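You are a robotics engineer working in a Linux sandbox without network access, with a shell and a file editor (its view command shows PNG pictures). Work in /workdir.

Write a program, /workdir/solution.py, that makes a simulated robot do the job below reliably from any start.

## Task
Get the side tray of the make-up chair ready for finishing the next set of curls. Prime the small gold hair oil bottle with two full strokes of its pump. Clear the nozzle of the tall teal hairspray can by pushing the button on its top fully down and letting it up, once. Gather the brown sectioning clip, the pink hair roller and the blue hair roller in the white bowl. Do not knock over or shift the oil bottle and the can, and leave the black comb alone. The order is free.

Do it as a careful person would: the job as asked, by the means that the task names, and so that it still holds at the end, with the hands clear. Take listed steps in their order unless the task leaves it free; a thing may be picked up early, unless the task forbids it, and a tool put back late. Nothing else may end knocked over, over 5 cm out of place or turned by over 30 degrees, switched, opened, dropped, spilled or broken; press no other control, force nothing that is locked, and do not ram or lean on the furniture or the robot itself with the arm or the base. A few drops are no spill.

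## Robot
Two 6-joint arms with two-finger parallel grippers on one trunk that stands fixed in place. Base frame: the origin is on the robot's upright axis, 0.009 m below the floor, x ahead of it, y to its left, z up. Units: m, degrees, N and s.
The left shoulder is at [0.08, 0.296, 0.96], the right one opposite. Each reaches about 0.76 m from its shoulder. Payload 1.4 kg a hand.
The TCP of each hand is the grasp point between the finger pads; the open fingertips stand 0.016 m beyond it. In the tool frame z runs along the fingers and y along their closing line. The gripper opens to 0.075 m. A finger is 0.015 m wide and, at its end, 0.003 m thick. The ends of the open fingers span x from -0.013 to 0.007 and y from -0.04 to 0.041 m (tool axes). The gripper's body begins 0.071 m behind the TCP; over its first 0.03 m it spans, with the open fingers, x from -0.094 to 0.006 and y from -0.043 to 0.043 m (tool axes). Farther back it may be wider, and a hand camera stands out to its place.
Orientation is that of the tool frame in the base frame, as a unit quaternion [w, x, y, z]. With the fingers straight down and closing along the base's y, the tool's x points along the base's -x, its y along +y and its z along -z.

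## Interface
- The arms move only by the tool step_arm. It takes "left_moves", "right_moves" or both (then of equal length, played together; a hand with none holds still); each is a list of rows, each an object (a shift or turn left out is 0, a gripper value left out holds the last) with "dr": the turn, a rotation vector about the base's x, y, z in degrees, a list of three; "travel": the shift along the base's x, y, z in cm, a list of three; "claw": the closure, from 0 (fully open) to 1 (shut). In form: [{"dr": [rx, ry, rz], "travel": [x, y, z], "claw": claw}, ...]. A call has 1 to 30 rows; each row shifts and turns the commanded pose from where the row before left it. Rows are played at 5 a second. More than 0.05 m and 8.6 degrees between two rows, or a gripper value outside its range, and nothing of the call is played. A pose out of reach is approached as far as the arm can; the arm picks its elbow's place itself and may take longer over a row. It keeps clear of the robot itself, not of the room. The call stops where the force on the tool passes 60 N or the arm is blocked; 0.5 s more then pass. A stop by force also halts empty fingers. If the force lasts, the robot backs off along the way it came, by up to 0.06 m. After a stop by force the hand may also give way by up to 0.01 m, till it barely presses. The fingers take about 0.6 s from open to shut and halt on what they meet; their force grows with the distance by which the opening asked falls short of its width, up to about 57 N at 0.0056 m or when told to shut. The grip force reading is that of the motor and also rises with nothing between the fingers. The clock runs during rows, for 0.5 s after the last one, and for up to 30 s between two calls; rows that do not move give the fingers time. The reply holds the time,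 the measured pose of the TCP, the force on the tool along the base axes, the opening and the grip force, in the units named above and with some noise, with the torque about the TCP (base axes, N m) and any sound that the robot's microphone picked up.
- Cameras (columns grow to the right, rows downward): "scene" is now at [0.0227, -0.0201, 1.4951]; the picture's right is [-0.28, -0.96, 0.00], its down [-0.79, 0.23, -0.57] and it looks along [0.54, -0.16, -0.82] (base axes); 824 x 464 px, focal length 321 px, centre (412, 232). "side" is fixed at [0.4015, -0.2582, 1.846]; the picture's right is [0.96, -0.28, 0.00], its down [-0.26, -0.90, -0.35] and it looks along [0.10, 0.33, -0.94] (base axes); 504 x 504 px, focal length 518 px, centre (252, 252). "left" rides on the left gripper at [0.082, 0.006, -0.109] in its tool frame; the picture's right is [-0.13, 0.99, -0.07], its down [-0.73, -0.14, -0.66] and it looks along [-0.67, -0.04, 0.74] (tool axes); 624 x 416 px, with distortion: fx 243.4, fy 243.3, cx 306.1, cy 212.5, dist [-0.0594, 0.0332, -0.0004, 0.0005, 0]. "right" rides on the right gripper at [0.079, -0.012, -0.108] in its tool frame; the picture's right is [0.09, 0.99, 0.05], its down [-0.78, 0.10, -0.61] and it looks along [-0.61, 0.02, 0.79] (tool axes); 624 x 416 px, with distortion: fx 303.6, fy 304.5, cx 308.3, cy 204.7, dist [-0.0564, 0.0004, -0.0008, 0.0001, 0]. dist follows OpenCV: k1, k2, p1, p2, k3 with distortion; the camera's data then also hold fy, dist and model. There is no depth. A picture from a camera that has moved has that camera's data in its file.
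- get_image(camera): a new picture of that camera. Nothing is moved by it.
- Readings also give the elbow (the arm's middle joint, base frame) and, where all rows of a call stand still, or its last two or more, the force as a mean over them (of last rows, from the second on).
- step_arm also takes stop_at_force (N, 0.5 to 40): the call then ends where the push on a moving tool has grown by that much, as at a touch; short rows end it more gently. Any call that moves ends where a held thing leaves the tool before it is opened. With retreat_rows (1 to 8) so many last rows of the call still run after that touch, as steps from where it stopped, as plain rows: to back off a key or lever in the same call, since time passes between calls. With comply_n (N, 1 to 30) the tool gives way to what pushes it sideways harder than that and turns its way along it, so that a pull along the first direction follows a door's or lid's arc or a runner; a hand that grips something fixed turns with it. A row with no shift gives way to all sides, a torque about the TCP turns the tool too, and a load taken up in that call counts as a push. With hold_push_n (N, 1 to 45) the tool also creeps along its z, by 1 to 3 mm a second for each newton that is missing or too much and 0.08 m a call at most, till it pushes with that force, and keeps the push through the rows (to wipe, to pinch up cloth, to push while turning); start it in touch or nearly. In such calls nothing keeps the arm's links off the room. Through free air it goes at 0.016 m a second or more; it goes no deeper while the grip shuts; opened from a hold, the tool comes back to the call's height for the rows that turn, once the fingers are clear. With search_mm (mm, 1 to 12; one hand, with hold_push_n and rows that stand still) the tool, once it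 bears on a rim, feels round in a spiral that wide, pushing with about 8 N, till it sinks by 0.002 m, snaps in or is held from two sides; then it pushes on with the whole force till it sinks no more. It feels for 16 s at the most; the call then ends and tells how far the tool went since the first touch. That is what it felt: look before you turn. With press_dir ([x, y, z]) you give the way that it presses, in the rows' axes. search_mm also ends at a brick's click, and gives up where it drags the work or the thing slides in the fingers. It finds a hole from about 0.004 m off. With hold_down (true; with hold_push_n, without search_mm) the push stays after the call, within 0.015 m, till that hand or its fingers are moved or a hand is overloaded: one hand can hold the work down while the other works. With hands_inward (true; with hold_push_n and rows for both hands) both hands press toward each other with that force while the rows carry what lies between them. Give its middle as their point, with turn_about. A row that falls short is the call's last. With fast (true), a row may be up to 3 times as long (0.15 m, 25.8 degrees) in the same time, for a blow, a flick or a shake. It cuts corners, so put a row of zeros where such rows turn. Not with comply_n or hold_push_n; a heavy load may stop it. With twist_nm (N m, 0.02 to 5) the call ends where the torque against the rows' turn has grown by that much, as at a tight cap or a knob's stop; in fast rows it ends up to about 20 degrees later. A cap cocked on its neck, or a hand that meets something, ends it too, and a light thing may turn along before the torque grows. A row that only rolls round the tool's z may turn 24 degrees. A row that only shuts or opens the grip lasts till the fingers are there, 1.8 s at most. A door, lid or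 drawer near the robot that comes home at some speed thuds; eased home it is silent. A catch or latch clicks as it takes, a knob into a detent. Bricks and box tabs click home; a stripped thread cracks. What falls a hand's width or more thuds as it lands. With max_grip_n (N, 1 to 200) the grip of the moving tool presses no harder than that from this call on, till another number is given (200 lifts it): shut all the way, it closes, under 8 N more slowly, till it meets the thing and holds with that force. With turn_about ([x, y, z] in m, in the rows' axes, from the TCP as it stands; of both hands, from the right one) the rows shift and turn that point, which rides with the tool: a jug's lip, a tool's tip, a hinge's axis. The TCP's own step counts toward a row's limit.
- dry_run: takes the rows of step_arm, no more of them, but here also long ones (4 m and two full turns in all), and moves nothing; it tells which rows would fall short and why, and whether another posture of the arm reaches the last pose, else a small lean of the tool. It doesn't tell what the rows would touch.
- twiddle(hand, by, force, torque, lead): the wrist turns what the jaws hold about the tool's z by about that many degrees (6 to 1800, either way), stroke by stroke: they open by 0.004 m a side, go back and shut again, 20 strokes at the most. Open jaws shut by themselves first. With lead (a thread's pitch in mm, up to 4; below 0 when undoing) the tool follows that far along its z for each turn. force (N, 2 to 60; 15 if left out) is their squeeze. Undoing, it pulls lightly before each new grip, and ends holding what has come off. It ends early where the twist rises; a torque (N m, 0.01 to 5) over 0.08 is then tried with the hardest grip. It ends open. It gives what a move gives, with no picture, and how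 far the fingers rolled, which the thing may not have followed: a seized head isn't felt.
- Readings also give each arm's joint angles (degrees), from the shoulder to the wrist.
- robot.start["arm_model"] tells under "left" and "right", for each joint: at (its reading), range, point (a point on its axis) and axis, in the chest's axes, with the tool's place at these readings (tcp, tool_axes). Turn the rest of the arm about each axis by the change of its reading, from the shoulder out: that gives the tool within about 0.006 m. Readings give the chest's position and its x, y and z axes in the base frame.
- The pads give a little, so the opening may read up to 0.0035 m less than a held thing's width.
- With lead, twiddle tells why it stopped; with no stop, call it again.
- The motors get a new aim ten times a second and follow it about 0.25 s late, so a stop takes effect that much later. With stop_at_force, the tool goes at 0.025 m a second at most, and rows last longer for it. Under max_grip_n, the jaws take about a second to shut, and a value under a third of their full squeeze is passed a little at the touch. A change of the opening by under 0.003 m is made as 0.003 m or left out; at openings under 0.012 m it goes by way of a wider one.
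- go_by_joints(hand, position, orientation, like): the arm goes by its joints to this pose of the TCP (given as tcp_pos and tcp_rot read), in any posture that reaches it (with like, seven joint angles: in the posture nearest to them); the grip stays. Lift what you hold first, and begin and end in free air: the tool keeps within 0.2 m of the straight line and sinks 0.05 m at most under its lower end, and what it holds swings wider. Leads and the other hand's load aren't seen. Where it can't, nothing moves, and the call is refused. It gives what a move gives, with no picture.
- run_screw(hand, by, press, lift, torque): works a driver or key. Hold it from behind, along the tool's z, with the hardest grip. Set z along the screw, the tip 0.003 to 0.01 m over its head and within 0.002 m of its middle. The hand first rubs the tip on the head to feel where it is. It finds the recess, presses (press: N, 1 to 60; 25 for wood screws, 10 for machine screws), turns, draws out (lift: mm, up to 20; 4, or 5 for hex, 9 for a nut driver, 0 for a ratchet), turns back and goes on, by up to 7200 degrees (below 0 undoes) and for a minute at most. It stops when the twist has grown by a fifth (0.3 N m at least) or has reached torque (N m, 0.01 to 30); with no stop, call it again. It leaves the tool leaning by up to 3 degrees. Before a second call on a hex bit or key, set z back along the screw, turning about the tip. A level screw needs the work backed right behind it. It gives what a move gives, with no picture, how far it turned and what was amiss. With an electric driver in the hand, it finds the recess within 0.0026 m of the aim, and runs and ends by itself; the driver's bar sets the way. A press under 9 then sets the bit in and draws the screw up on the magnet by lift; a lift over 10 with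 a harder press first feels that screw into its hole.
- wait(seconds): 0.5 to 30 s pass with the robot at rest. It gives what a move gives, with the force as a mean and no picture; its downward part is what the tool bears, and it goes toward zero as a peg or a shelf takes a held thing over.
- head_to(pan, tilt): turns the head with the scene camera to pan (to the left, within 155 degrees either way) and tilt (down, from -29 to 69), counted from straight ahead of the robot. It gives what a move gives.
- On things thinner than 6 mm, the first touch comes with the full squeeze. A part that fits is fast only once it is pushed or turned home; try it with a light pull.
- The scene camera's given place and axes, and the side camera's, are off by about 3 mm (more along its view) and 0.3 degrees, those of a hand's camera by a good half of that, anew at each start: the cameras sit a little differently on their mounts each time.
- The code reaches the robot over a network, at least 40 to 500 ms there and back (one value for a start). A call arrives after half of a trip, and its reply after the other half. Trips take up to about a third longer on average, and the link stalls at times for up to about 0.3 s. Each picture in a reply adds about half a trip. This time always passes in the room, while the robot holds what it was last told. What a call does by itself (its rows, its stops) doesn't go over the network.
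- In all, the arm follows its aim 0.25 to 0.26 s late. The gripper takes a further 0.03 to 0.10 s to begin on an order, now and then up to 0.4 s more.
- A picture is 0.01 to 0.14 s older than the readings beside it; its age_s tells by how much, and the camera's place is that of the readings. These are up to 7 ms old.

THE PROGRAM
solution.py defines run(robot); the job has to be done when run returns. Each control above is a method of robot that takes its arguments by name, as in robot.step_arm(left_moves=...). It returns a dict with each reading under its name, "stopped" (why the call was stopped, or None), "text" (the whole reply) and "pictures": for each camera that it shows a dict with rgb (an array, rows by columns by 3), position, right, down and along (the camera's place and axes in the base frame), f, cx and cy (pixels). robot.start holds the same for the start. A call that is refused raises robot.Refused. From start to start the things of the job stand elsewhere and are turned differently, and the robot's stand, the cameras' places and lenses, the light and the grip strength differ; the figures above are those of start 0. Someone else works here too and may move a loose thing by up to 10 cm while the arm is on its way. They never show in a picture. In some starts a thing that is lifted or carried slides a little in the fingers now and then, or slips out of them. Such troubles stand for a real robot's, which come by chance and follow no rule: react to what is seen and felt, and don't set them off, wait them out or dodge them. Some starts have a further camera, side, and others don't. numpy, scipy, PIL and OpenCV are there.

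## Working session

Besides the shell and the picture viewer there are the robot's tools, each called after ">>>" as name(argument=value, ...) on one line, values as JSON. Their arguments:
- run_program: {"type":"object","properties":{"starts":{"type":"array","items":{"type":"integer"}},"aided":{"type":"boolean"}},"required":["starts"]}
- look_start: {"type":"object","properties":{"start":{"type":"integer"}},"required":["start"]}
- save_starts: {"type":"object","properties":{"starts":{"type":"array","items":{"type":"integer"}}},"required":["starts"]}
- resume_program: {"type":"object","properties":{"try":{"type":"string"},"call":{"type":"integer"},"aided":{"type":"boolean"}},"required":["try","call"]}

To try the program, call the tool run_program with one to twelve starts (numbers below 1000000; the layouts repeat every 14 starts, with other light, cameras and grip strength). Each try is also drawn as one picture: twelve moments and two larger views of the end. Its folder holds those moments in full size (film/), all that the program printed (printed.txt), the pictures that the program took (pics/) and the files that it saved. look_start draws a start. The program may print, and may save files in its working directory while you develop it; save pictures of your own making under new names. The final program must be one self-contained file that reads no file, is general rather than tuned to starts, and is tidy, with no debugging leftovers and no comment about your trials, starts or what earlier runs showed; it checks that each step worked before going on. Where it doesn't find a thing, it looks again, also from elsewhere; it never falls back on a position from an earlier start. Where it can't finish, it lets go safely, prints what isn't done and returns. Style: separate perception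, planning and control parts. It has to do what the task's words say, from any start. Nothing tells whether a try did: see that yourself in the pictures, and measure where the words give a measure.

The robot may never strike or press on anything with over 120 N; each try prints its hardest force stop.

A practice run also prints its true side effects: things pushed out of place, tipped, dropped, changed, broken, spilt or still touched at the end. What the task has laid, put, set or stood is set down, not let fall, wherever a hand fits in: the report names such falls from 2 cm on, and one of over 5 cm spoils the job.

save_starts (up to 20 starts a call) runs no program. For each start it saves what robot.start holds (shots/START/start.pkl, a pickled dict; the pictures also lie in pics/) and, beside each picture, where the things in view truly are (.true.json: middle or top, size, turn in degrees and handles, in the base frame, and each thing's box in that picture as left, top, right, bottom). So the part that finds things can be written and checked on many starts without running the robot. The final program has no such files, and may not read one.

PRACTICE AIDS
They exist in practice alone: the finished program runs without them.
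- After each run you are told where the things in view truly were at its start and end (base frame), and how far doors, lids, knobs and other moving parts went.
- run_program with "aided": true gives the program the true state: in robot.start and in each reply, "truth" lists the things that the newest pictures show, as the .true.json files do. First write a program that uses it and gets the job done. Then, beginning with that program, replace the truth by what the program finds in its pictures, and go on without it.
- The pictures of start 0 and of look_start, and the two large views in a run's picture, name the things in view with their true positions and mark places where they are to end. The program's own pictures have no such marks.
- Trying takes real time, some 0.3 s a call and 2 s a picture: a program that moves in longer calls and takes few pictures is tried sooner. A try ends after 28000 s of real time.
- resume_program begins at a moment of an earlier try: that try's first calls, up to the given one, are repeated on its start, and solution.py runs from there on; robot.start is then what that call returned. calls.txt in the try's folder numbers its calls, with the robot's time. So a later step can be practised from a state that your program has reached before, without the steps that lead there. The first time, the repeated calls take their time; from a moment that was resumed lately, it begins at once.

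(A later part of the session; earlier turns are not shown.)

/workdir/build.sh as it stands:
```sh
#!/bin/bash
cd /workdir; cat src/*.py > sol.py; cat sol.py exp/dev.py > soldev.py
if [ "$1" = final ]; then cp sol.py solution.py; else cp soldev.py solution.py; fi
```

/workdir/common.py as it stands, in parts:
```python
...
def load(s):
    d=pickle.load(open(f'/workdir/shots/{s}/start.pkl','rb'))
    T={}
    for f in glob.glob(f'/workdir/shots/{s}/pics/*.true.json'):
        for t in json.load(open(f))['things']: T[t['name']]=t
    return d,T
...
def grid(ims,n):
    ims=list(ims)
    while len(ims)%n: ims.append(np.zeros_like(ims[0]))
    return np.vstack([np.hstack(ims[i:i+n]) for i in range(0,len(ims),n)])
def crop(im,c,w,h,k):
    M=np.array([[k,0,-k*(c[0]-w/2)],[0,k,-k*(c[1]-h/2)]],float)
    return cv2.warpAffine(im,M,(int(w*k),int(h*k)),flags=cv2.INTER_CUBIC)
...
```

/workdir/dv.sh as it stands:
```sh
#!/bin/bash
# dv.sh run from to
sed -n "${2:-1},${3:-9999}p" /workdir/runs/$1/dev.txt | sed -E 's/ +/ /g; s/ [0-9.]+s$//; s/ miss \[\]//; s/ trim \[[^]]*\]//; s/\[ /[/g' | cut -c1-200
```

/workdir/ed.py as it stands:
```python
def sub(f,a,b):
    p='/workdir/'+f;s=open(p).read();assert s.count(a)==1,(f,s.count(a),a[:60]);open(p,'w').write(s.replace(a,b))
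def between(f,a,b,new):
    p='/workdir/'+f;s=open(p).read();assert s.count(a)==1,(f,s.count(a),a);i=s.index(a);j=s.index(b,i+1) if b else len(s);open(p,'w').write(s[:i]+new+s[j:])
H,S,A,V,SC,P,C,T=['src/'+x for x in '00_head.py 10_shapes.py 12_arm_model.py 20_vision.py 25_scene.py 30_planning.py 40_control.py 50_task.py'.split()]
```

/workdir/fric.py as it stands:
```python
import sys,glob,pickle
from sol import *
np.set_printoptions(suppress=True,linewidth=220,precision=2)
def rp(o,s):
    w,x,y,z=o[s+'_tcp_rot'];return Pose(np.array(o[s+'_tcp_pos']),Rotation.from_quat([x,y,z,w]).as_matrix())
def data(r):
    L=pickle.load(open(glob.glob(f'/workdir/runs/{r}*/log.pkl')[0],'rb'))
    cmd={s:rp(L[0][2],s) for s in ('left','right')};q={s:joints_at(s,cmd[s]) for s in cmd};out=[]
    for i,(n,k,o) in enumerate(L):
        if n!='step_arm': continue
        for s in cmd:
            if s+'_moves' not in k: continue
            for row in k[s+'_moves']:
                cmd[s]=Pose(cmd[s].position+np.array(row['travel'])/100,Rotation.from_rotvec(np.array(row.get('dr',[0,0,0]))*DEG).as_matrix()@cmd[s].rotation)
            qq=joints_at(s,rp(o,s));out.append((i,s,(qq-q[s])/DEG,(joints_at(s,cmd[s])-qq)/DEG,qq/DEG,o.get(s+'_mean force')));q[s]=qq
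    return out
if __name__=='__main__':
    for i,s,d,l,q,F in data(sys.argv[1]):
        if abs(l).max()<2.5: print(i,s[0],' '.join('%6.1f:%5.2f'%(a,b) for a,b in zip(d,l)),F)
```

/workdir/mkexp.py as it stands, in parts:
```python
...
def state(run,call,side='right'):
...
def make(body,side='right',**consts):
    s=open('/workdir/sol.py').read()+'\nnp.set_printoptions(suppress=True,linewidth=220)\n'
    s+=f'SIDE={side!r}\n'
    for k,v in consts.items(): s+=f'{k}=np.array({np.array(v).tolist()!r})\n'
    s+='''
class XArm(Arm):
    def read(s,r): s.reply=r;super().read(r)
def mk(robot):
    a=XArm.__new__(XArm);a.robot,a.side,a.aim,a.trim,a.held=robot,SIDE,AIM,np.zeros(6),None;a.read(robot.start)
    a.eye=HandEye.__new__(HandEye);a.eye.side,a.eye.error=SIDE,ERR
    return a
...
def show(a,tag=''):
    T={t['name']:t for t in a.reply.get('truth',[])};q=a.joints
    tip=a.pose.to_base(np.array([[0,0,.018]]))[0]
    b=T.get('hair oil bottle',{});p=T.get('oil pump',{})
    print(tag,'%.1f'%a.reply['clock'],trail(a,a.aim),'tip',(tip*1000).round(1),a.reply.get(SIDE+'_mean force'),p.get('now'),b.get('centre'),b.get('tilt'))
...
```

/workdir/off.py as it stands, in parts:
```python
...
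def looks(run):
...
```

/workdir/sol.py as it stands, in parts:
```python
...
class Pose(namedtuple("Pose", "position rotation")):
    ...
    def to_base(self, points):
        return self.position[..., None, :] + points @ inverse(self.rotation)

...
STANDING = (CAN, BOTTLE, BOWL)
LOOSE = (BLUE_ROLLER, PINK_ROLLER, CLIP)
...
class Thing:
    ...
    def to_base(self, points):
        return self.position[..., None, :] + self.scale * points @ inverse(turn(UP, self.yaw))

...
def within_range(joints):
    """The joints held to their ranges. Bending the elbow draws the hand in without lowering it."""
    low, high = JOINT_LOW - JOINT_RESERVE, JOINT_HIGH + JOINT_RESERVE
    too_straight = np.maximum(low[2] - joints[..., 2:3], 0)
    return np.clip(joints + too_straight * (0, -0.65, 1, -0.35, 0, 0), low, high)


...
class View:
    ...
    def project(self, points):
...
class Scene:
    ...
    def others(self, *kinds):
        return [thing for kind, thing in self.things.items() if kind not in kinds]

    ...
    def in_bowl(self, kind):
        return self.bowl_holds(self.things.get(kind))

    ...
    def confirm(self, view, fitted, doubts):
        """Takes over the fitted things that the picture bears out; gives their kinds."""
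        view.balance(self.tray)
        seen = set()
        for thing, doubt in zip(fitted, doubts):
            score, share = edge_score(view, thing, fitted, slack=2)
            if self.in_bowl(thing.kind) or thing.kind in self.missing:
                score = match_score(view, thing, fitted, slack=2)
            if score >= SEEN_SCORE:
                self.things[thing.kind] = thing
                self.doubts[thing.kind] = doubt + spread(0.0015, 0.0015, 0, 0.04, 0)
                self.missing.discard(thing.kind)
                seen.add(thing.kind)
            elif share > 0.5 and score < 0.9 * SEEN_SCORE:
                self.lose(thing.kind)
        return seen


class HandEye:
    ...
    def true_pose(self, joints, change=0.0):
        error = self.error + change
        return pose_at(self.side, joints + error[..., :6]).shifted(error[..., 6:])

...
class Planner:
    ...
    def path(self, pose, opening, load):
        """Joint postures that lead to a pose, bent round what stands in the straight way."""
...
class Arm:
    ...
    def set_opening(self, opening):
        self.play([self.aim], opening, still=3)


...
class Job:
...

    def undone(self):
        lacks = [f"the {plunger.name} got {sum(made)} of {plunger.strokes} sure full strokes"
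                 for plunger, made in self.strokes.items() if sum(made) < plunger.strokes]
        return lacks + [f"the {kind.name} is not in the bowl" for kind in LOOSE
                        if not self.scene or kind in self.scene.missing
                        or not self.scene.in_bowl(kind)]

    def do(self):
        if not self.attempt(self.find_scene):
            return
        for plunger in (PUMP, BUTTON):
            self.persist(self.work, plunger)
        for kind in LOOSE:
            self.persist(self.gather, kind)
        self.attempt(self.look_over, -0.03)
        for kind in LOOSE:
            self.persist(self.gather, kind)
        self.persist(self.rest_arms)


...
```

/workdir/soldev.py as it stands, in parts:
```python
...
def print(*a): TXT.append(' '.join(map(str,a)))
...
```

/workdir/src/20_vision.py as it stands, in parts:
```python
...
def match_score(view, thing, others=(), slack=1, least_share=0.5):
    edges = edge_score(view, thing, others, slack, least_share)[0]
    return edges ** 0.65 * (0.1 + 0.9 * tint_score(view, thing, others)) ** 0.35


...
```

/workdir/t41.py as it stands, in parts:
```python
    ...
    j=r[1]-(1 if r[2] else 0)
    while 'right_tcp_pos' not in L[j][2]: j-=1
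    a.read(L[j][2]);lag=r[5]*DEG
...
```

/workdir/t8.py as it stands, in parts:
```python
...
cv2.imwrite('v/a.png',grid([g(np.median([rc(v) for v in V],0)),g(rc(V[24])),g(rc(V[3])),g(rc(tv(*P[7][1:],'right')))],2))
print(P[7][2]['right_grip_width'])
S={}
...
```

```bash
cd /workdir && python - <<'E'
from ed import *
sub(A,'(0, -0.65, 1, -0.35, 0, 0)','(0, -0.56, 1, -0.44, 0, 0)')
sub(SC,'''                score = match_score(view, thing, fitted, slack=2)
''','''                score = match_score(view, thing, self.others(*LOOSE), slack=2)
''')
between(T,'    def undone(self):','    def do(self):','''    def undone(self):
        scene = self.scene
        if scene is None:
            return ["nothing was begun"]
        return ([f"the {plunger.name} got {sum(made)} of {plunger.strokes} sure full strokes"
                 for plunger, made in self.strokes.items() if sum(made) < plunger.strokes]
                + [f"the {kind.name} is not seen in the bowl" for kind in LOOSE
                   if kind in scene.missing or not scene.in_bowl(kind)]
                + [f"the {kind.name} is not seen standing" for kind in STANDING
                   if kind in scene.missing])

''')
E
grep -n "def screened" -A14 src/20_vision.py; ./build.sh
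```

```text
151:def screened(view, points, thing, others):
152-    """Which points of a thing lie behind other things."""
153-    hidden = np.zeros(points.shape[:-1], bool)
154-    for other in others:
155-        if other.kind is not thing.kind:
156-            hidden |= other.kind.shape.hides(other.to_own(points), other.to_own(view.eye))
157-    return hidden
158-
159-
160-def edge_score(view, thing, others=(), slack=1, least_share=0.5):
161-    """How much of the outline lies on edges, and the share of it that is in view."""
162-    _, pixels, normals, visible, shown = traced(view, thing, others)
163-    found = (view.edge_at(pixels, normals, slack) * shown).sum(-1)
164-    count, full = shown.sum(-1), visible.sum(-1)
165-    return found / np.maximum(count, least_share * full), count / full
```

>>> run_program(starts=[36,38,31,35,39,40,41,42,43,44], aided=true)

```text
start 36: the program ran to its end; ended at 294 s after 157 calls; force stops 0; side effects: none; picture: runs/031_start36/film.png
truly, at the start (base frame, m): oil pump middle [0.577, -0.354, 0.904], slid to -0.0 (shut 0.0, open 0.007); teal hairspray button middle [0.611, -0.299, 1.01], slid to -0.0 (shut 0.0, open 0.003); sectioning clip middle [0.478, -0.097, 0.78], turned -26.0 degrees; tint bowl middle [0.504, -0.213, 0.804], turned 84.0 degrees; small hair roller middle [0.413, -0.145, 0.787], turned 84.0 degrees; medium hair roller middle [0.372, -0.076, 0.791], turned 84.0 degrees; brown clip jaw middle [0.474, -0.107, 0.78], turned to -0.0 degrees (shut 0.0, open 32.0); hair oil bottle middle [0.575, -0.355, 0.832], turned 114.0 degrees
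truly, at the end (base frame, m): oil pump middle [0.578, -0.352, 0.904], slid to -0.0 (shut 0.0, open 0.007); teal hairspray button middle [0.611, -0.299, 1.01], slid to -0.0 (shut 0.0, open 0.003); sectioning clip middle [0.515, -0.214, 0.804], turned -89.0 degrees; tint bowl middle [0.505, -0.215, 0.804], turned 86.0 degrees; small hair roller middle [0.529, -0.214, 0.792], turned -86.0 degrees; medium hair roller middle [0.485, -0.214, 0.795], turned 88.0 degrees; brown clip jaw middle [0.504, -0.215, 0.801], turned to -0.0 degrees (shut 0.0, open 32.0); hair oil bottle middle [0.576, -0.353, 0.832], turned 114.0 degrees
truly, parts that move: oil pump slides from 0 (shut) to 7 (open) mm: -0 at the start, -0 to 7 on the way, -0 at the end; teal hairspray button slides from 0 (shut) to 3 (open) mm: -0 at the start, -0 to 3 on the way, -0 at the end; brown clip jaw turns from 0 (shut) to 32 (open) degrees: -0 at the start, -0 to -0 on the way, -0 at the end
The tray is ready.

start 38: the program ran to its end; ended at 327 s after 158 calls; force stops 0; side effects: none; picture: runs/031_start38/film.png
truly, at the start (base frame, m): oil pump middle [0.596, -0.218, 0.906], slid to -0.0 (shut 0.0, open 0.007); teal hairspray button middle [0.617, -0.157, 1.013], slid to -0.0 (shut 0.0, open 0.003); sectioning clip middle [0.437, 0.048, 0.783], turned -45.0 degrees; tint bowl middle [0.494, -0.098, 0.806], turned 97.0 degrees; small hair roller middle [0.389, -0.051, 0.79], turned 97.0 degrees; medium hair roller middle [0.334, 0.007, 0.793], turned 97.0 degrees; hair oil bottle middle [0.594, -0.22, 0.835], turned 127.0 degrees; firm hold hairspray can middle [0.617, -0.157, 0.89], turned 69.0 degrees; tail comb middle [0.547, 0.014, 0.778], turned 137.0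 degrees; brown clip jaw middle [0.43, 0.04, 0.783], turned to -0.0 degrees (shut 0.0, open 32.0)
truly, at the end (base frame, m): oil pump middle [0.591, -0.216, 0.906], slid to -0.0 (shut 0.0, open 0.007); teal hairspray button middle [0.618, -0.157, 1.013], slid to -0.0 (shut 0.0, open 0.003); sectioning clip middle [0.497, -0.103, 0.803], turned -118.0 degrees; tint bowl middle [0.495, -0.1, 0.806], turned 96.0 degrees; small hair roller middle [0.475, -0.09, 0.794], turned 61.0 degrees; medium hair roller middle [0.514, -0.109, 0.797], turned 65.0 degrees
truly, parts that move: oil pump slides from 0 (shut) to 7 (open) mm: -0 at the start, -0 to 6.1 on the way, -0 at the end; teal hairspray button slides from 0 (shut) to 3 (open) mm: -0 at the start, -0 to 3 on the way, -0 at the end; brown clip jaw turns from 0 (shut) to 32 (open) degrees: -0 at the start, -0 to -0 on the way, -0 at the end
The tray is ready.

start 31: the program ran to its end; ended at 290 s after 156 calls; force stops 0; side effects: none; picture: runs/031_start31/film.png
truly, at the start (base frame, m): oil pump middle [0.562, -0.165, 0.889], slid to -0.0 (shut 0.0, open 0.007); teal hairspray button middle [0.621, -0.138, 0.996], slid to -0.0 (shut 0.0, open 0.003); sectioning clip middle [0.638, 0.147, 0.766], turned 69.0 degrees; tint bowl middle [0.578, -0.007, 0.789], turned 51.0 degrees; small hair roller middle [0.539, 0.1, 0.773], turned 51.0 degrees; medium hair roller middle [0.542, 0.18, 0.776], turned 51.0 degrees; hair oil bottle middle [0.56, -0.164, 0.818], turned 81.0 degrees; firm hold hairspray can middle [0.621, -0.138, 0.872], turned 23.0 degrees; brown clip jaw middle [0.649, 0.144, 0.766], turned to -0.0 degrees (shut 0.0, open 32.0); tail comb middle [0.695,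 0.031, 0.761], turned 91.0 degrees
truly, at the end (base frame, m): oil pump middle [0.563, -0.164, 0.889], slid to -0.0 (shut 0.0, open 0.007); teal hairspray button middle [0.621, -0.138, 0.996], slid to -0.0 (shut 0.0, open 0.003); sectioning clip middle [0.578, 0.003, 0.788], turned 8.0 degrees; tint bowl middle [0.576, -0.006, 0.789], turned 52.0 degrees; small hair roller middle [0.575, 0.017, 0.777], turned 1.0 degrees; medium hair roller middle [0.579, -0.027, 0.78], turned 9.0 degrees
truly, parts that move: oil pump slides from 0 (shut) to 7 (open) mm: -0 at the start, -0 to 7 on the way, -0 at the end; teal hairspray button slides from 0 (shut) to 3 (open) mm: -0 at the start, -0 to 3 on the way, -0 at the end; brown clip jaw turns from 0 (shut) to 32 (open) degrees: -0 at the start, -0 to -0 on the way, -0 at the end
gather: the blue hair roller has moved
The tray is ready.

start 35: the program ran to its end; ended at 304 s after 139 calls; force stops 0; side effects: none; picture: runs/031_start35/film.png
truly, at the start (base frame, m): oil pump middle [0.515, -0.094, 0.897], slid to -0.0 (shut 0.0, open 0.007); teal hairspray button middle [0.539, -0.035, 1.004], slid to -0.0 (shut 0.0, open 0.003); sectioning clip middle [0.364, 0.156, 0.773], turned -93.0 degrees; tint bowl middle [0.419, 0.032, 0.797], turned 94.0 degrees; small hair roller middle [0.317, 0.083, 0.78], turned 94.0 degrees; medium hair roller middle [0.265, 0.145, 0.784], turned 94.0 degrees; brown clip jaw middle [0.353, 0.156, 0.773], turned to -0.0 degrees (shut 0.0, open 32.0); hair oil bottle middle [0.513, -0.095, 0.826], turned 124.0 degrees; tail comb middle [0.478, 0.14, 0.769], turned 134.0 degrees; firm hold hairspray can middle [0.539, -0.035, 0.88], turned 66.0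 degrees; make-up chair middle [0.671, 0.255, 0.615], turned 48.0 degrees
truly, at the end (base frame, m): oil pump middle [0.515, -0.094, 0.897], slid to -0.0 (shut 0.0, open 0.007); teal hairspray button middle [0.539, -0.035, 1.004], slid to -0.0 (shut 0.0, open 0.003); sectioning clip middle [0.419, 0.029, 0.793], turned -101.0 degrees; tint bowl middle [0.417, 0.032, 0.797], turned 93.0 degrees; small hair roller middle [0.394, 0.033, 0.785], turned 86.0 degrees; medium hair roller middle [0.437, 0.027, 0.789], turned 77.0 degrees; brown clip jaw middle [0.408, 0.03, 0.797], turned to -0.0 degrees (shut 0.0, open 32.0); tail comb middle [0.478, 0.14, 0.769], turned 134.0 degrees; firm hold hairspray can middle [0.539, -0.035, 0.88], turned 66.0 degrees
truly, parts that move: oil pump slides from 0 (shut) to 7 (open) mm: -0 at the start, -0 to 7 on the way, -0 at the end; teal hairspray button slides from 0 (shut) to 3 (open) mm: -0 at the start, -0 to 3 on the way, -0 at the end; brown clip jaw turns from 0 (shut) to 32 (open) degrees: -0 at the start, -0 to -0 on the way, -0 at the end
The tray is ready.

start 39: the program ran to its end; ended at 283 s after 151 calls; force stops 0; side effects: none; picture: runs/031_start39/film.png
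truly, at the start (base frame, m): oil pump middle [0.632, -0.168, 0.898], slid to -0.0 (shut 0.0, open 0.007); teal hairspray button middle [0.658, -0.109, 1.005], slid to -0.0 (shut 0.0, open 0.003); sectioning clip middle [0.479, 0.106, 0.775], turned -95.0 degrees; tint bowl middle [0.54, -0.039, 0.798], turned 92.0 degrees; small hair roller middle [0.44, 0.016, 0.782], turned 92.0 degrees; medium hair roller middle [0.39, 0.079, 0.785], turned 92.0 degrees; brown clip jaw middle [0.467, 0.106, 0.775], turned to -0.0 degrees (shut 0.0, open 32.0); hair oil bottle middle [0.63, -0.169, 0.827], turned 122.0 degrees; firm hold hairspray can middle [0.658, -0.109, 0.882], turned 64.0 degrees; tail comb middle [0.603, 0.067, 0.77], turned 132.0 degrees
truly, at the end (base frame, m): oil pump middle [0.629, -0.168, 0.898], slid to -0.0 (shut 0.0, open 0.007); teal hairspray button middle [0.658, -0.109, 1.005], slid to -0.0 (shut 0.0, open 0.003); sectioning clip middle [0.541, -0.038, 0.796], turned -137.0 degrees; tint bowl middle [0.54, -0.039, 0.798], turned 92.0 degrees; small hair roller middle [0.525, -0.024, 0.786], turned 45.0 degrees; medium hair roller middle [0.557, -0.052, 0.79], turned 51.0 degrees
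truly, parts that move: oil pump slides from 0 (shut) to 7 (open) mm: -0 at the start, -0 to 7 on the way, -0 at the end; teal hairspray button slides from 0 (shut) to 3 (open) mm: -0 at the start, -0 to 3 on the way, -0 at the end; brown clip jaw turns from 0 (shut) to 32 (open) degrees: -0 at the start, -0 to -0 on the way, -0 at the end
The tray is ready.

start 40: the program ran to its end; ended at 294 s after 146 calls; force stops 0; side effects: none; picture: runs/031_start40/film.png
truly, at the start (base frame, m): oil pump middle [0.601, 0.079, 0.905], slid to -0.0 (shut 0.0, open 0.007); teal hairspray button middle [0.623, 0.139, 1.012], slid to -0.0 (shut 0.0, open 0.003); sectioning clip middle [0.439, 0.356, 0.782], turned -65.0 degrees; tint bowl middle [0.5, 0.201, 0.806], turned 96.0 degrees; small hair roller middle [0.397, 0.249, 0.789], turned 96.0 degrees; medium hair roller middle [0.342, 0.309, 0.793], turned 96.0 degrees; brown clip jaw middle [0.429, 0.35, 0.782], turned to -0.0 degrees (shut 0.0, open 32.0); tail comb middle [0.556, 0.311, 0.777], turned 136.0 degrees; firm hold hairspray can middle [0.623, 0.139, 0.889], turned 68.0 degrees; hair oil bottle middle [0.599, 0.078, 0.834], turned 126.0 degrees
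truly, at the end (base frame, m): oil pump middle [0.598, 0.083, 0.905], slid to -0.0 (shut 0.0, open 0.007); teal hairspray button middle [0.623, 0.139, 1.012], slid to -0.0 (shut 0.0, open 0.003); sectioning clip middle [0.497, 0.194, 0.808], turned -106.0 degrees; tint bowl middle [0.494, 0.196, 0.806], turned 91.0 degrees; small hair roller middle [0.474, 0.203, 0.793], turned 74.0 degrees; medium hair roller middle [0.515, 0.189, 0.797], turned 72.0 degrees; brown clip jaw middle [0.486, 0.195, 0.804], turned to -0.0 degrees (shut 0.0, open 32.0)
truly, parts that move: oil pump slides from 0 (shut) to 7 (open) mm: -0 at the start, -0 to 3.9 on the way, -0 at the end; teal hairspray button slides from 0 (shut) to 3 (open) mm: -0 at the start, -0 to 3 on the way, -0 at the end; brown clip jaw turns from 0 (shut) to 32 (open) degrees: -0 at the start, -0 to -0 on the way, -0 at the end
The tray is ready.

start 41: the program ran to its end; ended at 279 s after 147 calls; force stops 0; side effects: none; picture: runs/031_start41/film.png
truly, at the start (base frame, m): oil pump middle [0.48, -0.19, 0.905], slid to -0.0 (shut 0.0, open 0.007); teal hairspray button middle [0.514, -0.136, 1.012], slid to -0.0 (shut 0.0, open 0.003); sectioning clip middle [0.393, 0.086, 0.782], turned -72.0 degrees; tint bowl middle [0.408, -0.049, 0.806], turned 84.0 degrees; small hair roller middle [0.317, 0.02, 0.789], turned 84.0 degrees; medium hair roller middle [0.276, 0.089, 0.793], turned 84.0 degrees; hair oil bottle middle [0.478, -0.191, 0.834], turned 114.0 degrees; firm hold hairspray can middle [0.514, -0.136, 0.889], turned 56.0 degrees; brown clip jaw middle [0.383, 0.081, 0.782], turned to -0.0 degrees (shut 0.0, open 32.0); tail comb middle [0.486, 0.047,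 0.777], turned 124.0 degrees
truly, at the end (base frame, m): oil pump middle [0.48, -0.19, 0.905], slid to -0.0 (shut 0.0, open 0.007); teal hairspray button middle [0.514, -0.136, 1.012], slid to -0.0 (shut 0.0, open 0.003); sectioning clip middle [0.417, -0.052, 0.809], turned -119.0 degrees; tint bowl middle [0.408, -0.049, 0.806], turned 84.0 degrees; small hair roller middle [0.428, -0.06, 0.793], turned 61.0 degrees; medium hair roller middle [0.391, -0.037, 0.797], turned 55.0 degrees; hair oil bottle middle [0.478, -0.191, 0.834], turned 114.0 degrees; firm hold hairspray can middle [0.514, -0.136, 0.889], turned 56.0 degrees
truly, parts that move: oil pump slides from 0 (shut) to 7 (open) mm: -0 at the start, -0 to 7 on the way, -0 at the end; teal hairspray button slides from 0 (shut) to 3 (open) mm: -0 at the start, -0 to 3 on the way, -0 at the end; brown clip jaw turns from 0 (shut) to 32 (open) degrees: -0 at the start, -0 to -0 on the way, -0 at the end
look_over: there is no free way for the arm
look_over: there is no free way for the arm
look_over: there is no free way for the arm
look_over: there is no free way for the arm
The tray is ready.

start 42: the program ran to its end; ended at 409 s after 221 calls; force stops 0; side effects: hair oil tipped; hair oil was pushed out of place; picture: runs/031_start42/film.png
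truly, at the start (base frame, m): oil pump middle [0.682, -0.103, 0.908], slid to -0.0 (shut 0.0, open 0.007); teal hairspray button middle [0.703, -0.042, 1.014], slid to -0.0 (shut 0.0, open 0.003); sectioning clip middle [0.514, 0.134, 0.784], turned 90.0 degrees; tint bowl middle [0.579, 0.017, 0.808], turned 97.0 degrees; small hair roller middle [0.475, 0.063, 0.791], turned 97.0 degrees; medium hair roller middle [0.419, 0.121, 0.795], turned 97.0 degrees; brown clip jaw middle [0.525, 0.135, 0.784], turned to -0.0 degrees (shut 0.0, open 32.0); tail comb middle [0.632, 0.129, 0.779], turned 137.0 degrees; hair oil bottle middle [0.68, -0.105, 0.836], turned 127.0 degrees; firm hold hairspray can middle [0.703, -0.042, 0.891], turned 69.0 degrees
truly, at the end (base frame, m): oil pump middle [0.573, -0.08, 0.802], slid to -0.0 (shut 0.0, open 0.007); teal hairspray button middle [0.704, -0.04, 1.014], slid to -0.0 (shut 0.0, open 0.003); sectioning clip middle [0.574, 0.024, 0.802], turned 53.0 degrees; tint bowl middle [0.578, 0.017, 0.808], turned 97.0 degrees; small hair roller middle [0.564, 0.034, 0.795], turned 39.0 degrees; medium hair roller middle [0.596, 0.006, 0.799], turned 57.0 degrees
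truly, parts that move: oil pump slides from 0 (shut) to 7 (open) mm: -0 at the start, -0 to 2.9 on the way, -0 at the end; teal hairspray button slides from 0 (shut) to 3 (open) mm: -0 at the start, -0 to -0 on the way, -0 at the end; brown clip jaw turns from 0 (shut) to 32 (open) degrees: -0 at the start, -0 to -0 on the way, -0 at the end
work: the hand did not get a steady view of the teal hairspray can
work: the hand did not get a steady view of the teal hairspray can
work: the hand did not get a steady view of the teal hairspray can
work: the hand did not get a steady view of the teal hairspray can
work: the hand did not get a steady view of the teal hairspray can
work: the hand did not get a steady view of the teal hairspray can
Not done: the hairspray button got 0 of 1 sure full strokes; the gold hair oil bottle is not seen standing

start 43: the program ran to its end; ended at 344 s after 160 calls; force stops 0; side effects: none; picture: runs/031_start43/film.png
truly, at the start (base frame, m): oil pump middle [0.659, -0.279, 0.907], slid to -0.0 (shut 0.0, open 0.007); teal hairspray button middle [0.68, -0.218, 1.014], slid to -0.0 (shut 0.0, open 0.003); sectioning clip middle [0.491, -0.01, 0.783], turned 142.0 degrees; tint bowl middle [0.556, -0.159, 0.807], turned 97.0 degrees; small hair roller middle [0.452, -0.113, 0.79], turned 97.0 degrees; medium hair roller middle [0.396, -0.054, 0.794], turned 97.0 degrees; hair oil bottle middle [0.657, -0.281, 0.836], turned 127.0 degrees; firm hold hairspray can middle [0.68, -0.218, 0.89], turned 69.0 degrees; brown clip jaw middle [0.497, 0.0, 0.783], turned to -0.0 degrees (shut 0.0, open 32.0); tail comb middle [0.61, -0.047, 0.779], turned 137.0 degrees
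truly, at the end (base frame, m): oil pump middle [0.658, -0.278, 0.907], slid to -0.0 (shut 0.0, open 0.007); teal hairspray button middle [0.68, -0.219, 1.014], slid to -0.0 (shut 0.0, open 0.003); sectioning clip middle [0.551, -0.157, 0.806], turned 109.0 degrees; tint bowl middle [0.556, -0.146, 0.807], turned 88.0 degrees; small hair roller middle [0.537, -0.161, 0.795], turned 123.0 degrees; medium hair roller middle [0.579, -0.142, 0.799], turned 103.0 degrees
truly, parts that move: oil pump slides from 0 (shut) to 7 (open) mm: -0 at the start, -0 to 7 on the way, -0 at the end; teal hairspray button slides from 0 (shut) to 3 (open) mm: -0 at the start, -0 to 3 on the way, -0 at the end; brown clip jaw turns from 0 (shut) to 32 (open) degrees: -0 at the start, -0 to -0 on the way, -0 at the end
The tray is ready.

start 44: the program ran to its end; ended at 324 s after 165 calls; force stops 0; side effects: none; picture: runs/031_start44/film.png
truly, at the start (base frame, m): oil pump middle [0.707, -0.054, 0.899], slid to -0.0 (shut 0.0, open 0.007); teal hairspray button middle [0.73, 0.006, 1.006], slid to -0.0 (shut 0.0, open 0.003); sectioning clip middle [0.568, 0.211, 0.776], turned 137.0 degrees; tint bowl middle [0.608, 0.069, 0.8], turned 96.0 degrees; small hair roller middle [0.504, 0.117, 0.783], turned 96.0 degrees; medium hair roller middle [0.45, 0.177, 0.787], turned 96.0 degrees; brown clip jaw middle [0.575, 0.22, 0.776], turned to -0.0 degrees (shut 0.0, open 32.0); tail comb middle [0.664, 0.179, 0.771], turned 136.0 degrees; hair oil bottle middle [0.706, -0.056, 0.828], turned 126.0 degrees; firm hold hairspray can middle [0.73, 0.006, 0.883], turned 68.0 degrees
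truly, at the end (base frame, m): oil pump middle [0.708, -0.054, 0.899], slid to -0.0 (shut 0.0, open 0.007); teal hairspray button middle [0.73, 0.006, 1.006], slid to -0.0 (shut 0.0, open 0.003); sectioning clip middle [0.606, 0.044, 0.808], turned 164.0 degrees; tint bowl middle [0.608, 0.068, 0.8], turned 95.0 degrees; small hair roller middle [0.596, 0.06, 0.787], turned 120.0 degrees; medium hair roller middle [0.625, 0.077, 0.791], turned 122.0 degrees
truly, parts that move: oil pump slides from 0 (shut) to 7 (open) mm: -0 at the start, -0 to 3.3 on the way, -0 at the end; teal hairspray button slides from 0 (shut) to 3 (open) mm: -0 at the start, -0 to 3 on the way, -0 at the end; brown clip jaw turns from 0 (shut) to 32 (open) degrees: -0 at the start, -0 to -0 on the way, -0 at the end
gather: the brown sectioning clip has moved
The tray is ready.
```

```bash
cd /workdir && ./dv.sh 031_start42 6 100 | sed -E 's/ tray [0-9./]*//' | cut -c1-150
```

```text
plan right cost 4.93 at [0.667 -0.12 0.933] tilt 69 q [2. 68. 41. 19. -54. 58.]
plan right cost 0.74 at [0.474 0.006 0.951] tilt 21 q [41. 48. 44. 67. 5. -33.]
 #3 look r t=14 err [0.4 -1.8 1.5 -0.5 -0.1 -0.4] [-3. -2. -2.] can 0.66/0.3 bot 0.66/0.4 bowl 0.98/1.0 blue 0.94/1.0 pink 0.94/1.0 miss ['clip']
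plan right cost 5.32 at [0.669 -0.119 0.932] tilt 69 q [2. 70. 38. 19. -53. 60.]
 #5 look r t=23 err [-0.4 -1.8 1.6 0.2 -1.5 -2. ] [-3. -2. -1.] can 0.90/0.9 bot 0.86/1.0 bowl 0.59/0.3 miss ['clip']
plan right cost 5.08 at [0.669 -0.119 0.932] tilt 69 q [3. 71. 38. 18. -52. 61.]
 #8 settle [1. 0.2 -1.3] F [-2.14, -0.91, 0.97]
 #9 look r t=29 err [-0.5 -1.8 1.7 0. -1.3 -1.9] [-4. -2. -1.] can 0.88/0.9 bot 0.85/1.0 bowl 0.43/0.2 miss ['clip']
 tip [-12.7 2.7 19. ] scale 0.991
 #14 settle [-0.1 0.1 3.8] F [5.18, 0.31, -0.8]
 #15 look r t=38 err [-0.4 -1.5 1.4 0.1 -1.3 -1.9] [-4. -2. -1.] can 0.88/0.9 bot 0.84/1.0 bowl 0.41/0.2 miss ['clip']
 tip [1.4 1.4 12.7] scale 0.991
 #18 nod -1.5 0.64
 #18 push 0.0/22,46 F [1.26, -0.13, 0.75] lag [-0. 0.6 -0.1 -0. -0. -0. ] [(-0.0, [0.679, -0.104, 0.917])]
 #19 look r t=44 err [-0.4 -1.4 1.1 0.2 -1.1 -1.8] [-5. -2. -1.] can 0.89/0.9 bot 0.86/0.8 bowl 0.48/0.3 miss ['clip']
 tip [1. 2. -0.1] scale 0.990
 #20 push 7.5/22,46 F [-2.97, -0.13, 8.21] lag [0. 3.8 2.2 5.4 4.4 -1.9] [(-0.0, [0.681, -0.104, 0.917])]
 #21 look r t=47 err [-0.3 -1.3 1. 0.3 -1.2 -1.7] [-5. -2. -0.] can 0.91/0.9 bot 0.85/0.8 bowl 0.49/0.3 miss ['clip']
 tip [1. 2. -0.8] scale 0.990
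 #22 push 14.9/22,46 F [-2.06, -0.08, 16.07] lag [-0. 6.9 4.5 9.4 8.7 -3.7] [(0.0003, [0.681, -0.104, 0.917])]
 #23 look r t=51 err [-0.3 -1.2 0.9 0.1 -1.1 -1.7] [-6. -2. -0.] can 0.89/0.9 bot 0.85/0.8 bowl 0.49/0.3 miss ['clip']
 tip [0.8 2.2 -1. ] scale 0.990
 #24 push 22.4/22,46 F [-3.34, 0.29, 22.32] lag [0. 10. 6.1 14. 13.1 -5.3] [(0.0026, [0.681, -0.104, 0.915])]
 #25 look r t=54 err [-0.3 -1.2 0.8 -0. -1. -1.6] [-6. -2. -0.] can 0.91/0.9 bot 0.85/0.8 bowl 0.50/0.3 miss ['clip']
 tip [0.9 2.2 -3.5] scale 0.990
 #26 push 40.2*40.24/22,46 F [2.64, 0.37, 17.62] lag [0.1 8.2 4.1 11.8 10.3 -4. ] [(0.0011, [0.681, -0.104, 0.916])]
 #29 nod 3.0 -1.60
 #29 push 0.0/22,46 F [-5.56, -0.06, -0.72] lag [0. -1.7 2.8 -2. 0.1 -0. ] [(-0.0, [0.679, -0.104, 0.917])]
 #30 look r t=68 err [-0.3 -1.2 0.7 0.3 -1.1 -1.7] [-6. -2. -1.] can 0.88/0.9 bot 0.85/1.0 bowl 0.43/0.2 miss ['clip']
 tip [1.1 1.2 11.9] scale 0.990
 #32 nod -1.5 1.26
 #32 push 0.0/22,46 F [-1.81, 0.0, 2.03] lag [0. 1.3 -0.5 1. 0.3 -0.1] [(-0.0, [0.679, -0.104, 0.917])]
 #33 look r t=72 err [-0.3 -1.1 0.6 0.4 -1. -1.7] [-6. -2. -1.] can 0.88/0.9 bot 0.86/0.8 bowl 0.47/0.3 miss ['clip']
 tip [1.4 0.9 -0.3] scale 0.990
 #34 push 7.4/22,46 F [-4.69, -0.38, 9.35] lag [-0. 3.8 3.3 4.6 4.7 -2. ] [(-0.0, [0.68, -0.103, 0.917])]
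 #35 look r t=76 err [-0.4 -1. 0.5 0.5 -1.2 -1.6] [-6. -2. -1.] can 0.90/0.9 bot 0.86/0.8 bowl 0.49/0.3 miss ['clip']
 tip [1.3 1.1 -0.7] scale 0.990
 #36 push 14.8/22,46 F [-0.22, -0.06, 16.61] lag [0. 8.1 2.5 11.9 9.3 -4. ] [(0.0006, [0.681, -0.103, 0.917])]
 #37 look r t=79 err [-0.3 -1. 0.4 0.4 -1.1 -1.6] [-6. -2. -1.] can 0.92/0.9 bot 0.86/0.8 bowl 0.49/0.3 miss ['clip']
 tip [1.2 1.2 -1.4] scale 0.990
 #38 push 22.2/22,46 F [2.44, 0.56, 23.3] lag [0. 11.1 4.5 16.1 13.6 -5.6] [(0.0029, [0.681, -0.103, 0.915])]
 #39 look r t=82 err [-0.3 -1. 0.3 0.2 -1. -1.6] [-6. -2. -1.] can 0.92/0.9 bot 0.85/0.8 bowl 0.50/0.3 miss ['clip']
 tip [1.2 1.2 -3.9] scale 0.990
 #40 push 38.8*38.76/22,46 F [-0.39, 0.67, 19.9] lag [0.1 9. 4.3 13. 11.4 -6. ] [(0.0017, [0.681, -0.103, 0.916])]
 #45 nod 1.0 -1.60
 #45 push 0.0/22,46 F [11.52, 0.17, -2.9] lag [0. -1.8 -1. -1.6 -1.1 0.2] [(-0.0, [0.678, -0.106, 0.927])]
plan right cost 3.17 at [0.688 -0.052 1.038] tilt 69 q [12. 59. 39. 17. -28. 79.]
 #48 look r t=105 err [-0.9 -1. 0.6 -0.4 -1.7 -1.1] [-6. -2. -1.] can 0.72/1.0 bot 0.14/1.0 bowl 0.34/0.2 miss ['bot', 'clip']
 search bot 0.58 at [0.812 -0.063 0.784] -0 true ([0.692, -0.082, 0.944], 108.0)
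 search bot 0.69 at [0.801 -0.085 0.784] -0 true ([0.692, -0.082, 0.944], 108.0)
plan right cost 3.11 at [0.687 -0.052 1.038] tilt 69 q [12. 59. 39. 17. -28. 79.]
 #51 look r t=109 err [-1.1 -0.8 0.8 -0.9 -1.9 -1.1] [-6. -2. -1.] can 0.75/0.9 bot 0.38/1.0 bowl 0.32/0.2 miss ['bot', 'clip']
 search bot 0.52 at [0.79 -0.06 0.784] -0 true ([0.686, -0.08, 0.939], 108.0)
 search bot 0.63 at [0.781 -0.089 0.784] -0 true ([0.686, -0.08, 0.939], 109.0)
plan right cost 3.19 at [0.688 -0.052 1.038] tilt 69 q [13. 59. 39. 18. -27. 79.]
 #54 look r t=113 err [-1.2 -0.9 1.1 -1. -2.1 -1.2] [-6. -2. -1.] can 0.69/0.9 bot 0.37/1.0 bowl 0.32/0.2 miss ['clip']
plan right cost 3.34 at [0.69 -0.053 1.038] tilt 69 q [13. 58. 40. 17. -26. 79.]
 #56 look r t=116 err [-1.6 -0.8 1.3 -1.4 -2.7 -0.8] [-6. -2. -1.] can 0.67/1.0 bot 0.33/1.0 bowl 0.19/0.2 miss ['bot', 'clip']
 search bot 0.52 at [0.788 -0.067 0.784] -0 true ([0.691, -0.077, 0.947], 108.0)
 search bot 0.63 at [0.793 -0.088 0.784] -0 true ([0.691, -0.078, 0.948], 108.0)
plan right cost 3.44 at [0.69 -0.051 1.038] tilt 69 q [13. 59. 38. 18. -25. 79.]
 #59 look r t=120 err [-1.9 -0.6 1.2 -1.5 -3.1 -0.7] [-6. -2. -1.] can 0.54/0.9 bot 0.37/1.0 bowl 0.14/0.2 miss ['bot', 'clip']
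 search bot 0.52 at [0.786 -0.104 0.784] 0 true ([0.689, -0.072, 0.945], 108.0)
 search bot 0.38 at [0.709 -0.089 0.784] -0 true ([0.689, -0.072, 0.945], 108.0)
plan right cost 3.42 at [0.689 -0.052 1.038] tilt 69 q [14. 58. 39. 18. -25. 79.]
 #62 look r t=124 err [-1.7 -0.8 1.3 -1.4 -3. -1. ] [-6. -2. -1.] can 0.59/0.9 bot 0.38/0.9 bowl 0.22/0.2 miss ['clip']
work: the hand did not get a steady view of the teal hairspray can
plan right cost 3.25 at [0.69 -0.053 1.038] tilt 69 q [13. 58. 39. 18. -25. 79.]
 #65 look r t=129 err [-1.4 -0.8 1.2 -1.4 -3. -1.1] [-6. -2. -1.] can 0.51/0.9 bot 0.39/0.9 bowl 0.25/0.2 miss ['bot', 'clip']
 search bot 0.49 at [0.773 -0.1 0.784] -0 true ([0.69, -0.07, 0.947], 109.0)
 search bot 0.38 at [0.749 0.016 0.784] -0 true ([0.69, -0.07, 0.947], 109.0)
plan right cost 3.26 at [0.69 -0.054 1.038] tilt 69 q [13. 58. 39. 18. -25. 79.]
 #68 look r t=133 err [-1.2 -1. 1.4 -1.4 -2.8 -1.3] [-6. -2. -1.] can 0.56/0.8 bot 0.40/0.9 bowl 0.27/0.2 miss ['clip']
plan right cost 3.31 at [0.69 -0.054 1.038] tilt 69 q [13. 58. 39. 17. -25. 79.]
 #70 look r t=136 err [-1.1 -1. 1.4 -1.3 -2.6 -1.2] [-6. -2. -1.] can 0.62/0.9 bot 0.38/0.9 bowl 0.29/0.2 miss ['bot', 'clip']
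 search bot 0.47 at [0.776 -0.105 0.784] 0 true ([0.688, -0.075, 0.943], 110.0)
 search bot 0.37 at [0.614 0.047 0.784] 0 true ([0.688, -0.075, 0.943], 110.0)
plan right cost 3.35 at [0.69 -0.054 1.038] tilt 69 q [13. 58. 40. 17. -25. 79.]
 #73 look r t=140 err [-1. -1.1 1.3 -1.2 -2.4 -1.2] [-6. -2. -1.] can 0.55/0.9 bot 0.36/0.9 bowl 0.30/0.2 miss ['bot', 'clip']
 search bot 0.47 at [0.774 -0.105 0.784] 0 true ([0.689, -0.076, 0.943], 110.0)
 search bot 0.37 at [0.778 0.011 0.784] 0 true ([0.689, -0.076, 0.944], 110.0)
plan right cost 3.37 at [0.69 -0.055 1.038] tilt 69 q [12. 58. 40. 17. -26. 79.]
 #76 look r t=144 err [-0.9 -1. 1.1 -1. -2.2 -1.2] [-6. -2. -1.] can 0.60/0.9 bot 0.38/0.9 bowl 0.34/0.2 miss ['clip']
plan right cost 3.39 at [0.689 -0.055 1.038] tilt 69 q [12. 59. 38. 18. -27. 79.]
 #78 look r t=147 err [-1. -1. 1.1 -1.1 -2.4 -1.1] [-6. -2. -1.] can 0.71/0.9 bot 0.35/1.0 bowl 0.31/0.2 miss ['bot', 'clip']
 search bot 0.50 at [0.777 -0.106 0.784] 0 true ([0.688, -0.078, 0.944], 112.0)
 search bot 0.43 at [0.705 -0.095 0.784] -0 true ([0.688, -0.078, 0.944], 112.0)
work: the hand did not get a steady view of the teal hairspray can
plan right cost 3.23 at [0.689 -0.054 1.038] tilt 69 q [13. 58. 40. 17. -26. 79.]
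 #82 look r t=153 err [-1.3 -1. 1.3 -1.2 -2.6 -1.1] [-6. -2. -1.] can 0.71/1.0 bot 0.31/1.0 bowl 0.22/0.2 miss ['bot', 'clip']
 search bot 0.48 at [0.772 -0.109 0.784] 0 true ([0.693, -0.08, 0.945], 111.0)
 search bot 0.41 at [0.79 -0.089 0.784] 0 true ([0.694, -0.08, 0.945], 111.0)
plan right cost 3.25 at [0.69 -0.053 1.038] tilt 69 q [13. 58. 39. 17. -25. 79.]
 #85 look r t=157 err [-1.5 -1. 1.4 -1.3 -2.9 -1.3] [-6. -2. -1.] can 0.72/1.0 bot 0.29/1.0 bowl 0.24/0.2 miss ['bot', 'clip']
 search bot 0.49 at [0.774 -0.109 0.784] -0 true ([0.692, -0.08, 0.946], 111.0)
```

```bash
cd /workdir && python - <<'E'
from off import *
from common import crop,grid
ims=[]
for i,view,e,sc,T,_ in looks('031_start42'):
    if i in (25,30,33,39,48,51):
        tip=e.true_pose(e.joints).to_base(np.array([[0,0,.0167]]));c=view.project(tip)[0]
        im=crop(view.rgb[:,:,::-1].astype(np.uint8),c,100,100,4.5);cv2.putText(im,f'{i}',(2,12),0,.45,(0,0,255));ims.append(im)
cv2.imwrite('v/a.png',grid(ims,3))
L=pickle.load(open('runs/031_start42/log.pkl','rb'))
for i in (4,8,18,24,26,29,38,40,41,42,43,44,45,46,47):
    o=L[i][2];T={t['name']:t for t in o.get('truth',[])}
    print(i,o['right_grip_width'],o['right_finger_force'],o['right_tcp_pos'],T.get('hair oil bottle',{}).get('centre'),T.get('hair oil bottle',{}).get('tilt'))
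E
```

```text
4 0.0 25.4 [0.6483, -0.1444, 0.9666] [0.68, -0.105, 0.836] 0
8 0.0 25.1 [0.6688, -0.1222, 0.9422] [0.68, -0.105, 0.836] 0
18 0.0 25.7 [0.6759, -0.1119, 0.9235] [0.679, -0.104, 0.836] 0
24 0.0 25.0 [0.6753, -0.113, 0.9086] [0.681, -0.104, 0.836] 0
26 0.0 24.9 [0.6762, -0.1131, 0.9133] [0.681, -0.104, 0.836] 0
29 0.0 25.2 [0.6772, -0.1121, 0.9357] [0.679, -0.104, 0.836] 0
38 0.0 25.5 [0.6762, -0.1121, 0.9082] [0.681, -0.103, 0.836] 0
40 0.0 24.8 [0.6772, -0.1128, 0.9106] [0.681, -0.103, 0.836] 0
41 0.0 26.1 [0.6738, -0.1112, 0.9248] [0.682, -0.104, 0.838] 4
42 0.0 26.5 [0.6754, -0.1134, 0.9251] [0.702, -0.103, 0.841] 18
43 0.0 26.3 [0.6765, -0.1138, 0.9283] [0.703, -0.105, 0.843] 18
44 0.0 26.4 [0.6765, -0.1139, 0.9267] [0.704, -0.105, 0.842] 18
45 0.0 25.7 [0.6761, -0.1138, 0.9355] [0.705, -0.105, 0.851] 19
46 0.0 26.6 [0.6523, -0.136, 0.9596] [0.681, -0.125, 0.875] 19
47 0.0 27.2 [0.6648, -0.0754, 1.0303] [0.692, -0.082, 0.944] 18
```

View /workdir/v/a.png

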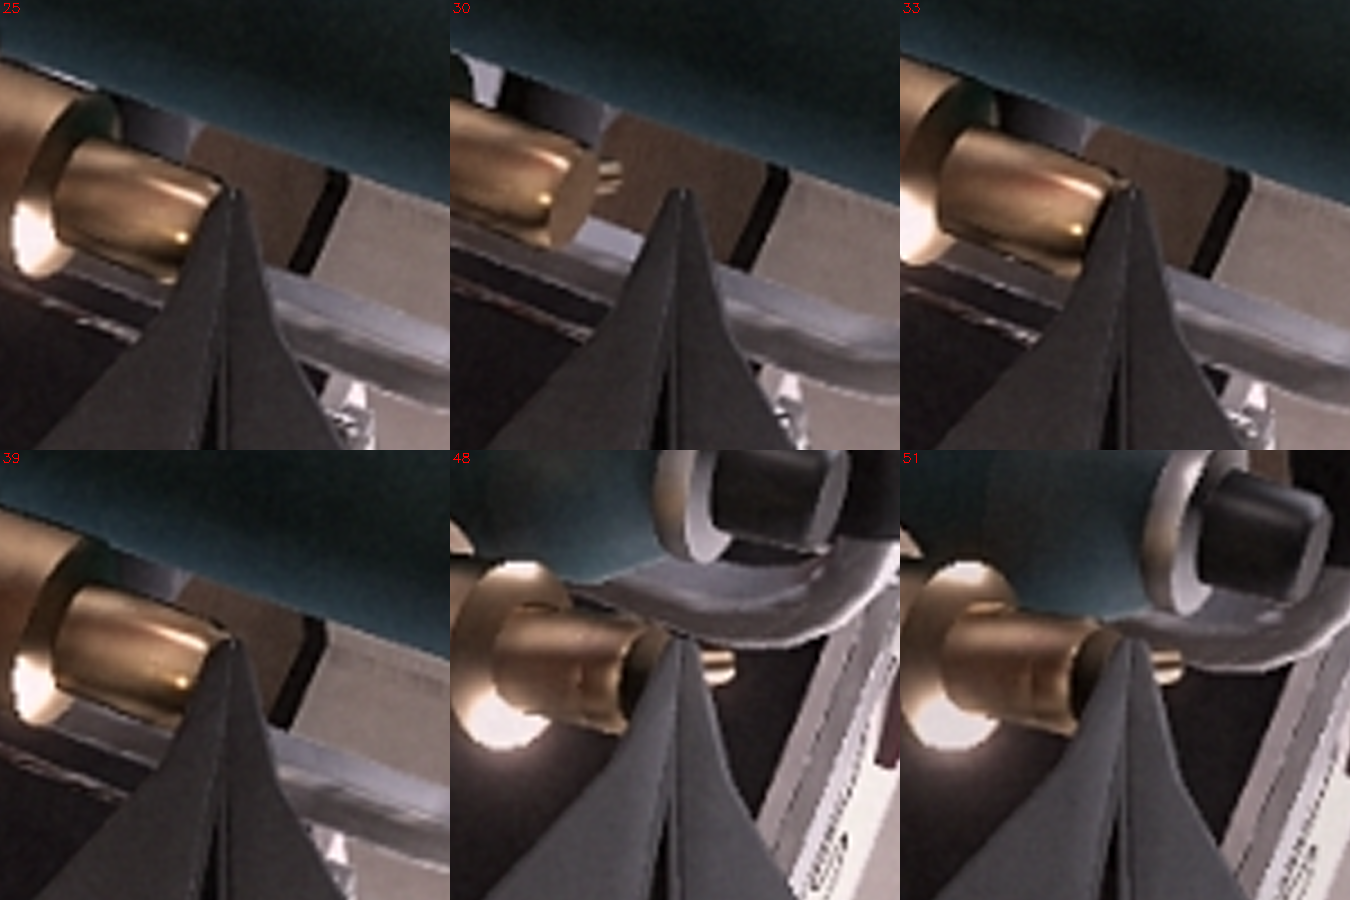

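```bash
cd /workdir && python - <<'E'
import pickle
L=pickle.load(open('runs/031_start42/log.pkl','rb'))
for t in L[33][2]['truth']:
    if t['name'] in('oil pump','hair oil bottle','teal hairspray button'): print(t)
print(len(L[40][1]['right_moves']),[r['travel'] for r in L[40][1]['right_moves']])
E
cat > exp/e12.py <<'E'
import sys;sys.path.insert(0,'/workdir')
from mkexp import *
L=pickle.load(open('/workdir/runs/031_start42/log.pkl','rb'))
s=state('031_start42',40)
make('CALLS=%r\n'%[L[i][1] for i in range(41,47)]+'''
def run(robot):
    a=mk(robot);show(a)
    a.set_opening(0.006);show(a,'open %s'%a.opening)
    for k in CALLS:
        a.read(robot.step_arm(**k));show(a,a.opening)
''',**s)
E
python exp/e12.py
```

```text
{'name': 'oil pump', 'centre': [0.681, -0.102, 0.908], 'handles': [[0.679, -0.104, 0.917]], 'moves': 'slides', 'axis': [0.0, 0.0, -1.0], 'now': -0.0, 'shut_open': [0.0, 0.007]}
{'name': 'teal hairspray button', 'centre': [0.703, -0.042, 1.014], 'handles': [[0.703, -0.042, 1.023]], 'moves': 'slides', 'axis': [0.0, 0.0, -1.0], 'now': -0.0, 'shut_open': [0.0, 0.003]}
{'name': 'hair oil bottle', 'centre': [0.679, -0.104, 0.836], 'size': [0.046, 0.046, 0.118], 'yaw': 127.0, 'tilt': 0, 'foot_top_z': [0.777, 0.895]}
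19 [[-0.61633, -0.18517, -0.94318], [-1.34251, -0.39346, -1.88352], [-1.43563, -0.40909, -1.79748], [-1.52254, -0.42412, -1.70509], [-1.60273, -0.43853, -1.60685], [-1.67573, -0.45227, -1.50329], [-1.74112, -0.46533, -1.39499], [0.0, 0.0, 0.0], [0.0, 0.0, 0.0], [1.74112, 0.46533, 1.39499], [1.67573, 0.45227, 1.50329], [1.60273, 0.43853, 1.60685], [1.52254, 0.42412, 1.70509], [1.43563, 0.40909, 1.79748], [1.34251, 0.39346, 1.88352], [1.23287, 0.37672, 1.93703], [1.12156, 0.35964, 1.9832], [0.0, 0.0, 0.0], [0.0, 0.0, 0.0]]
```

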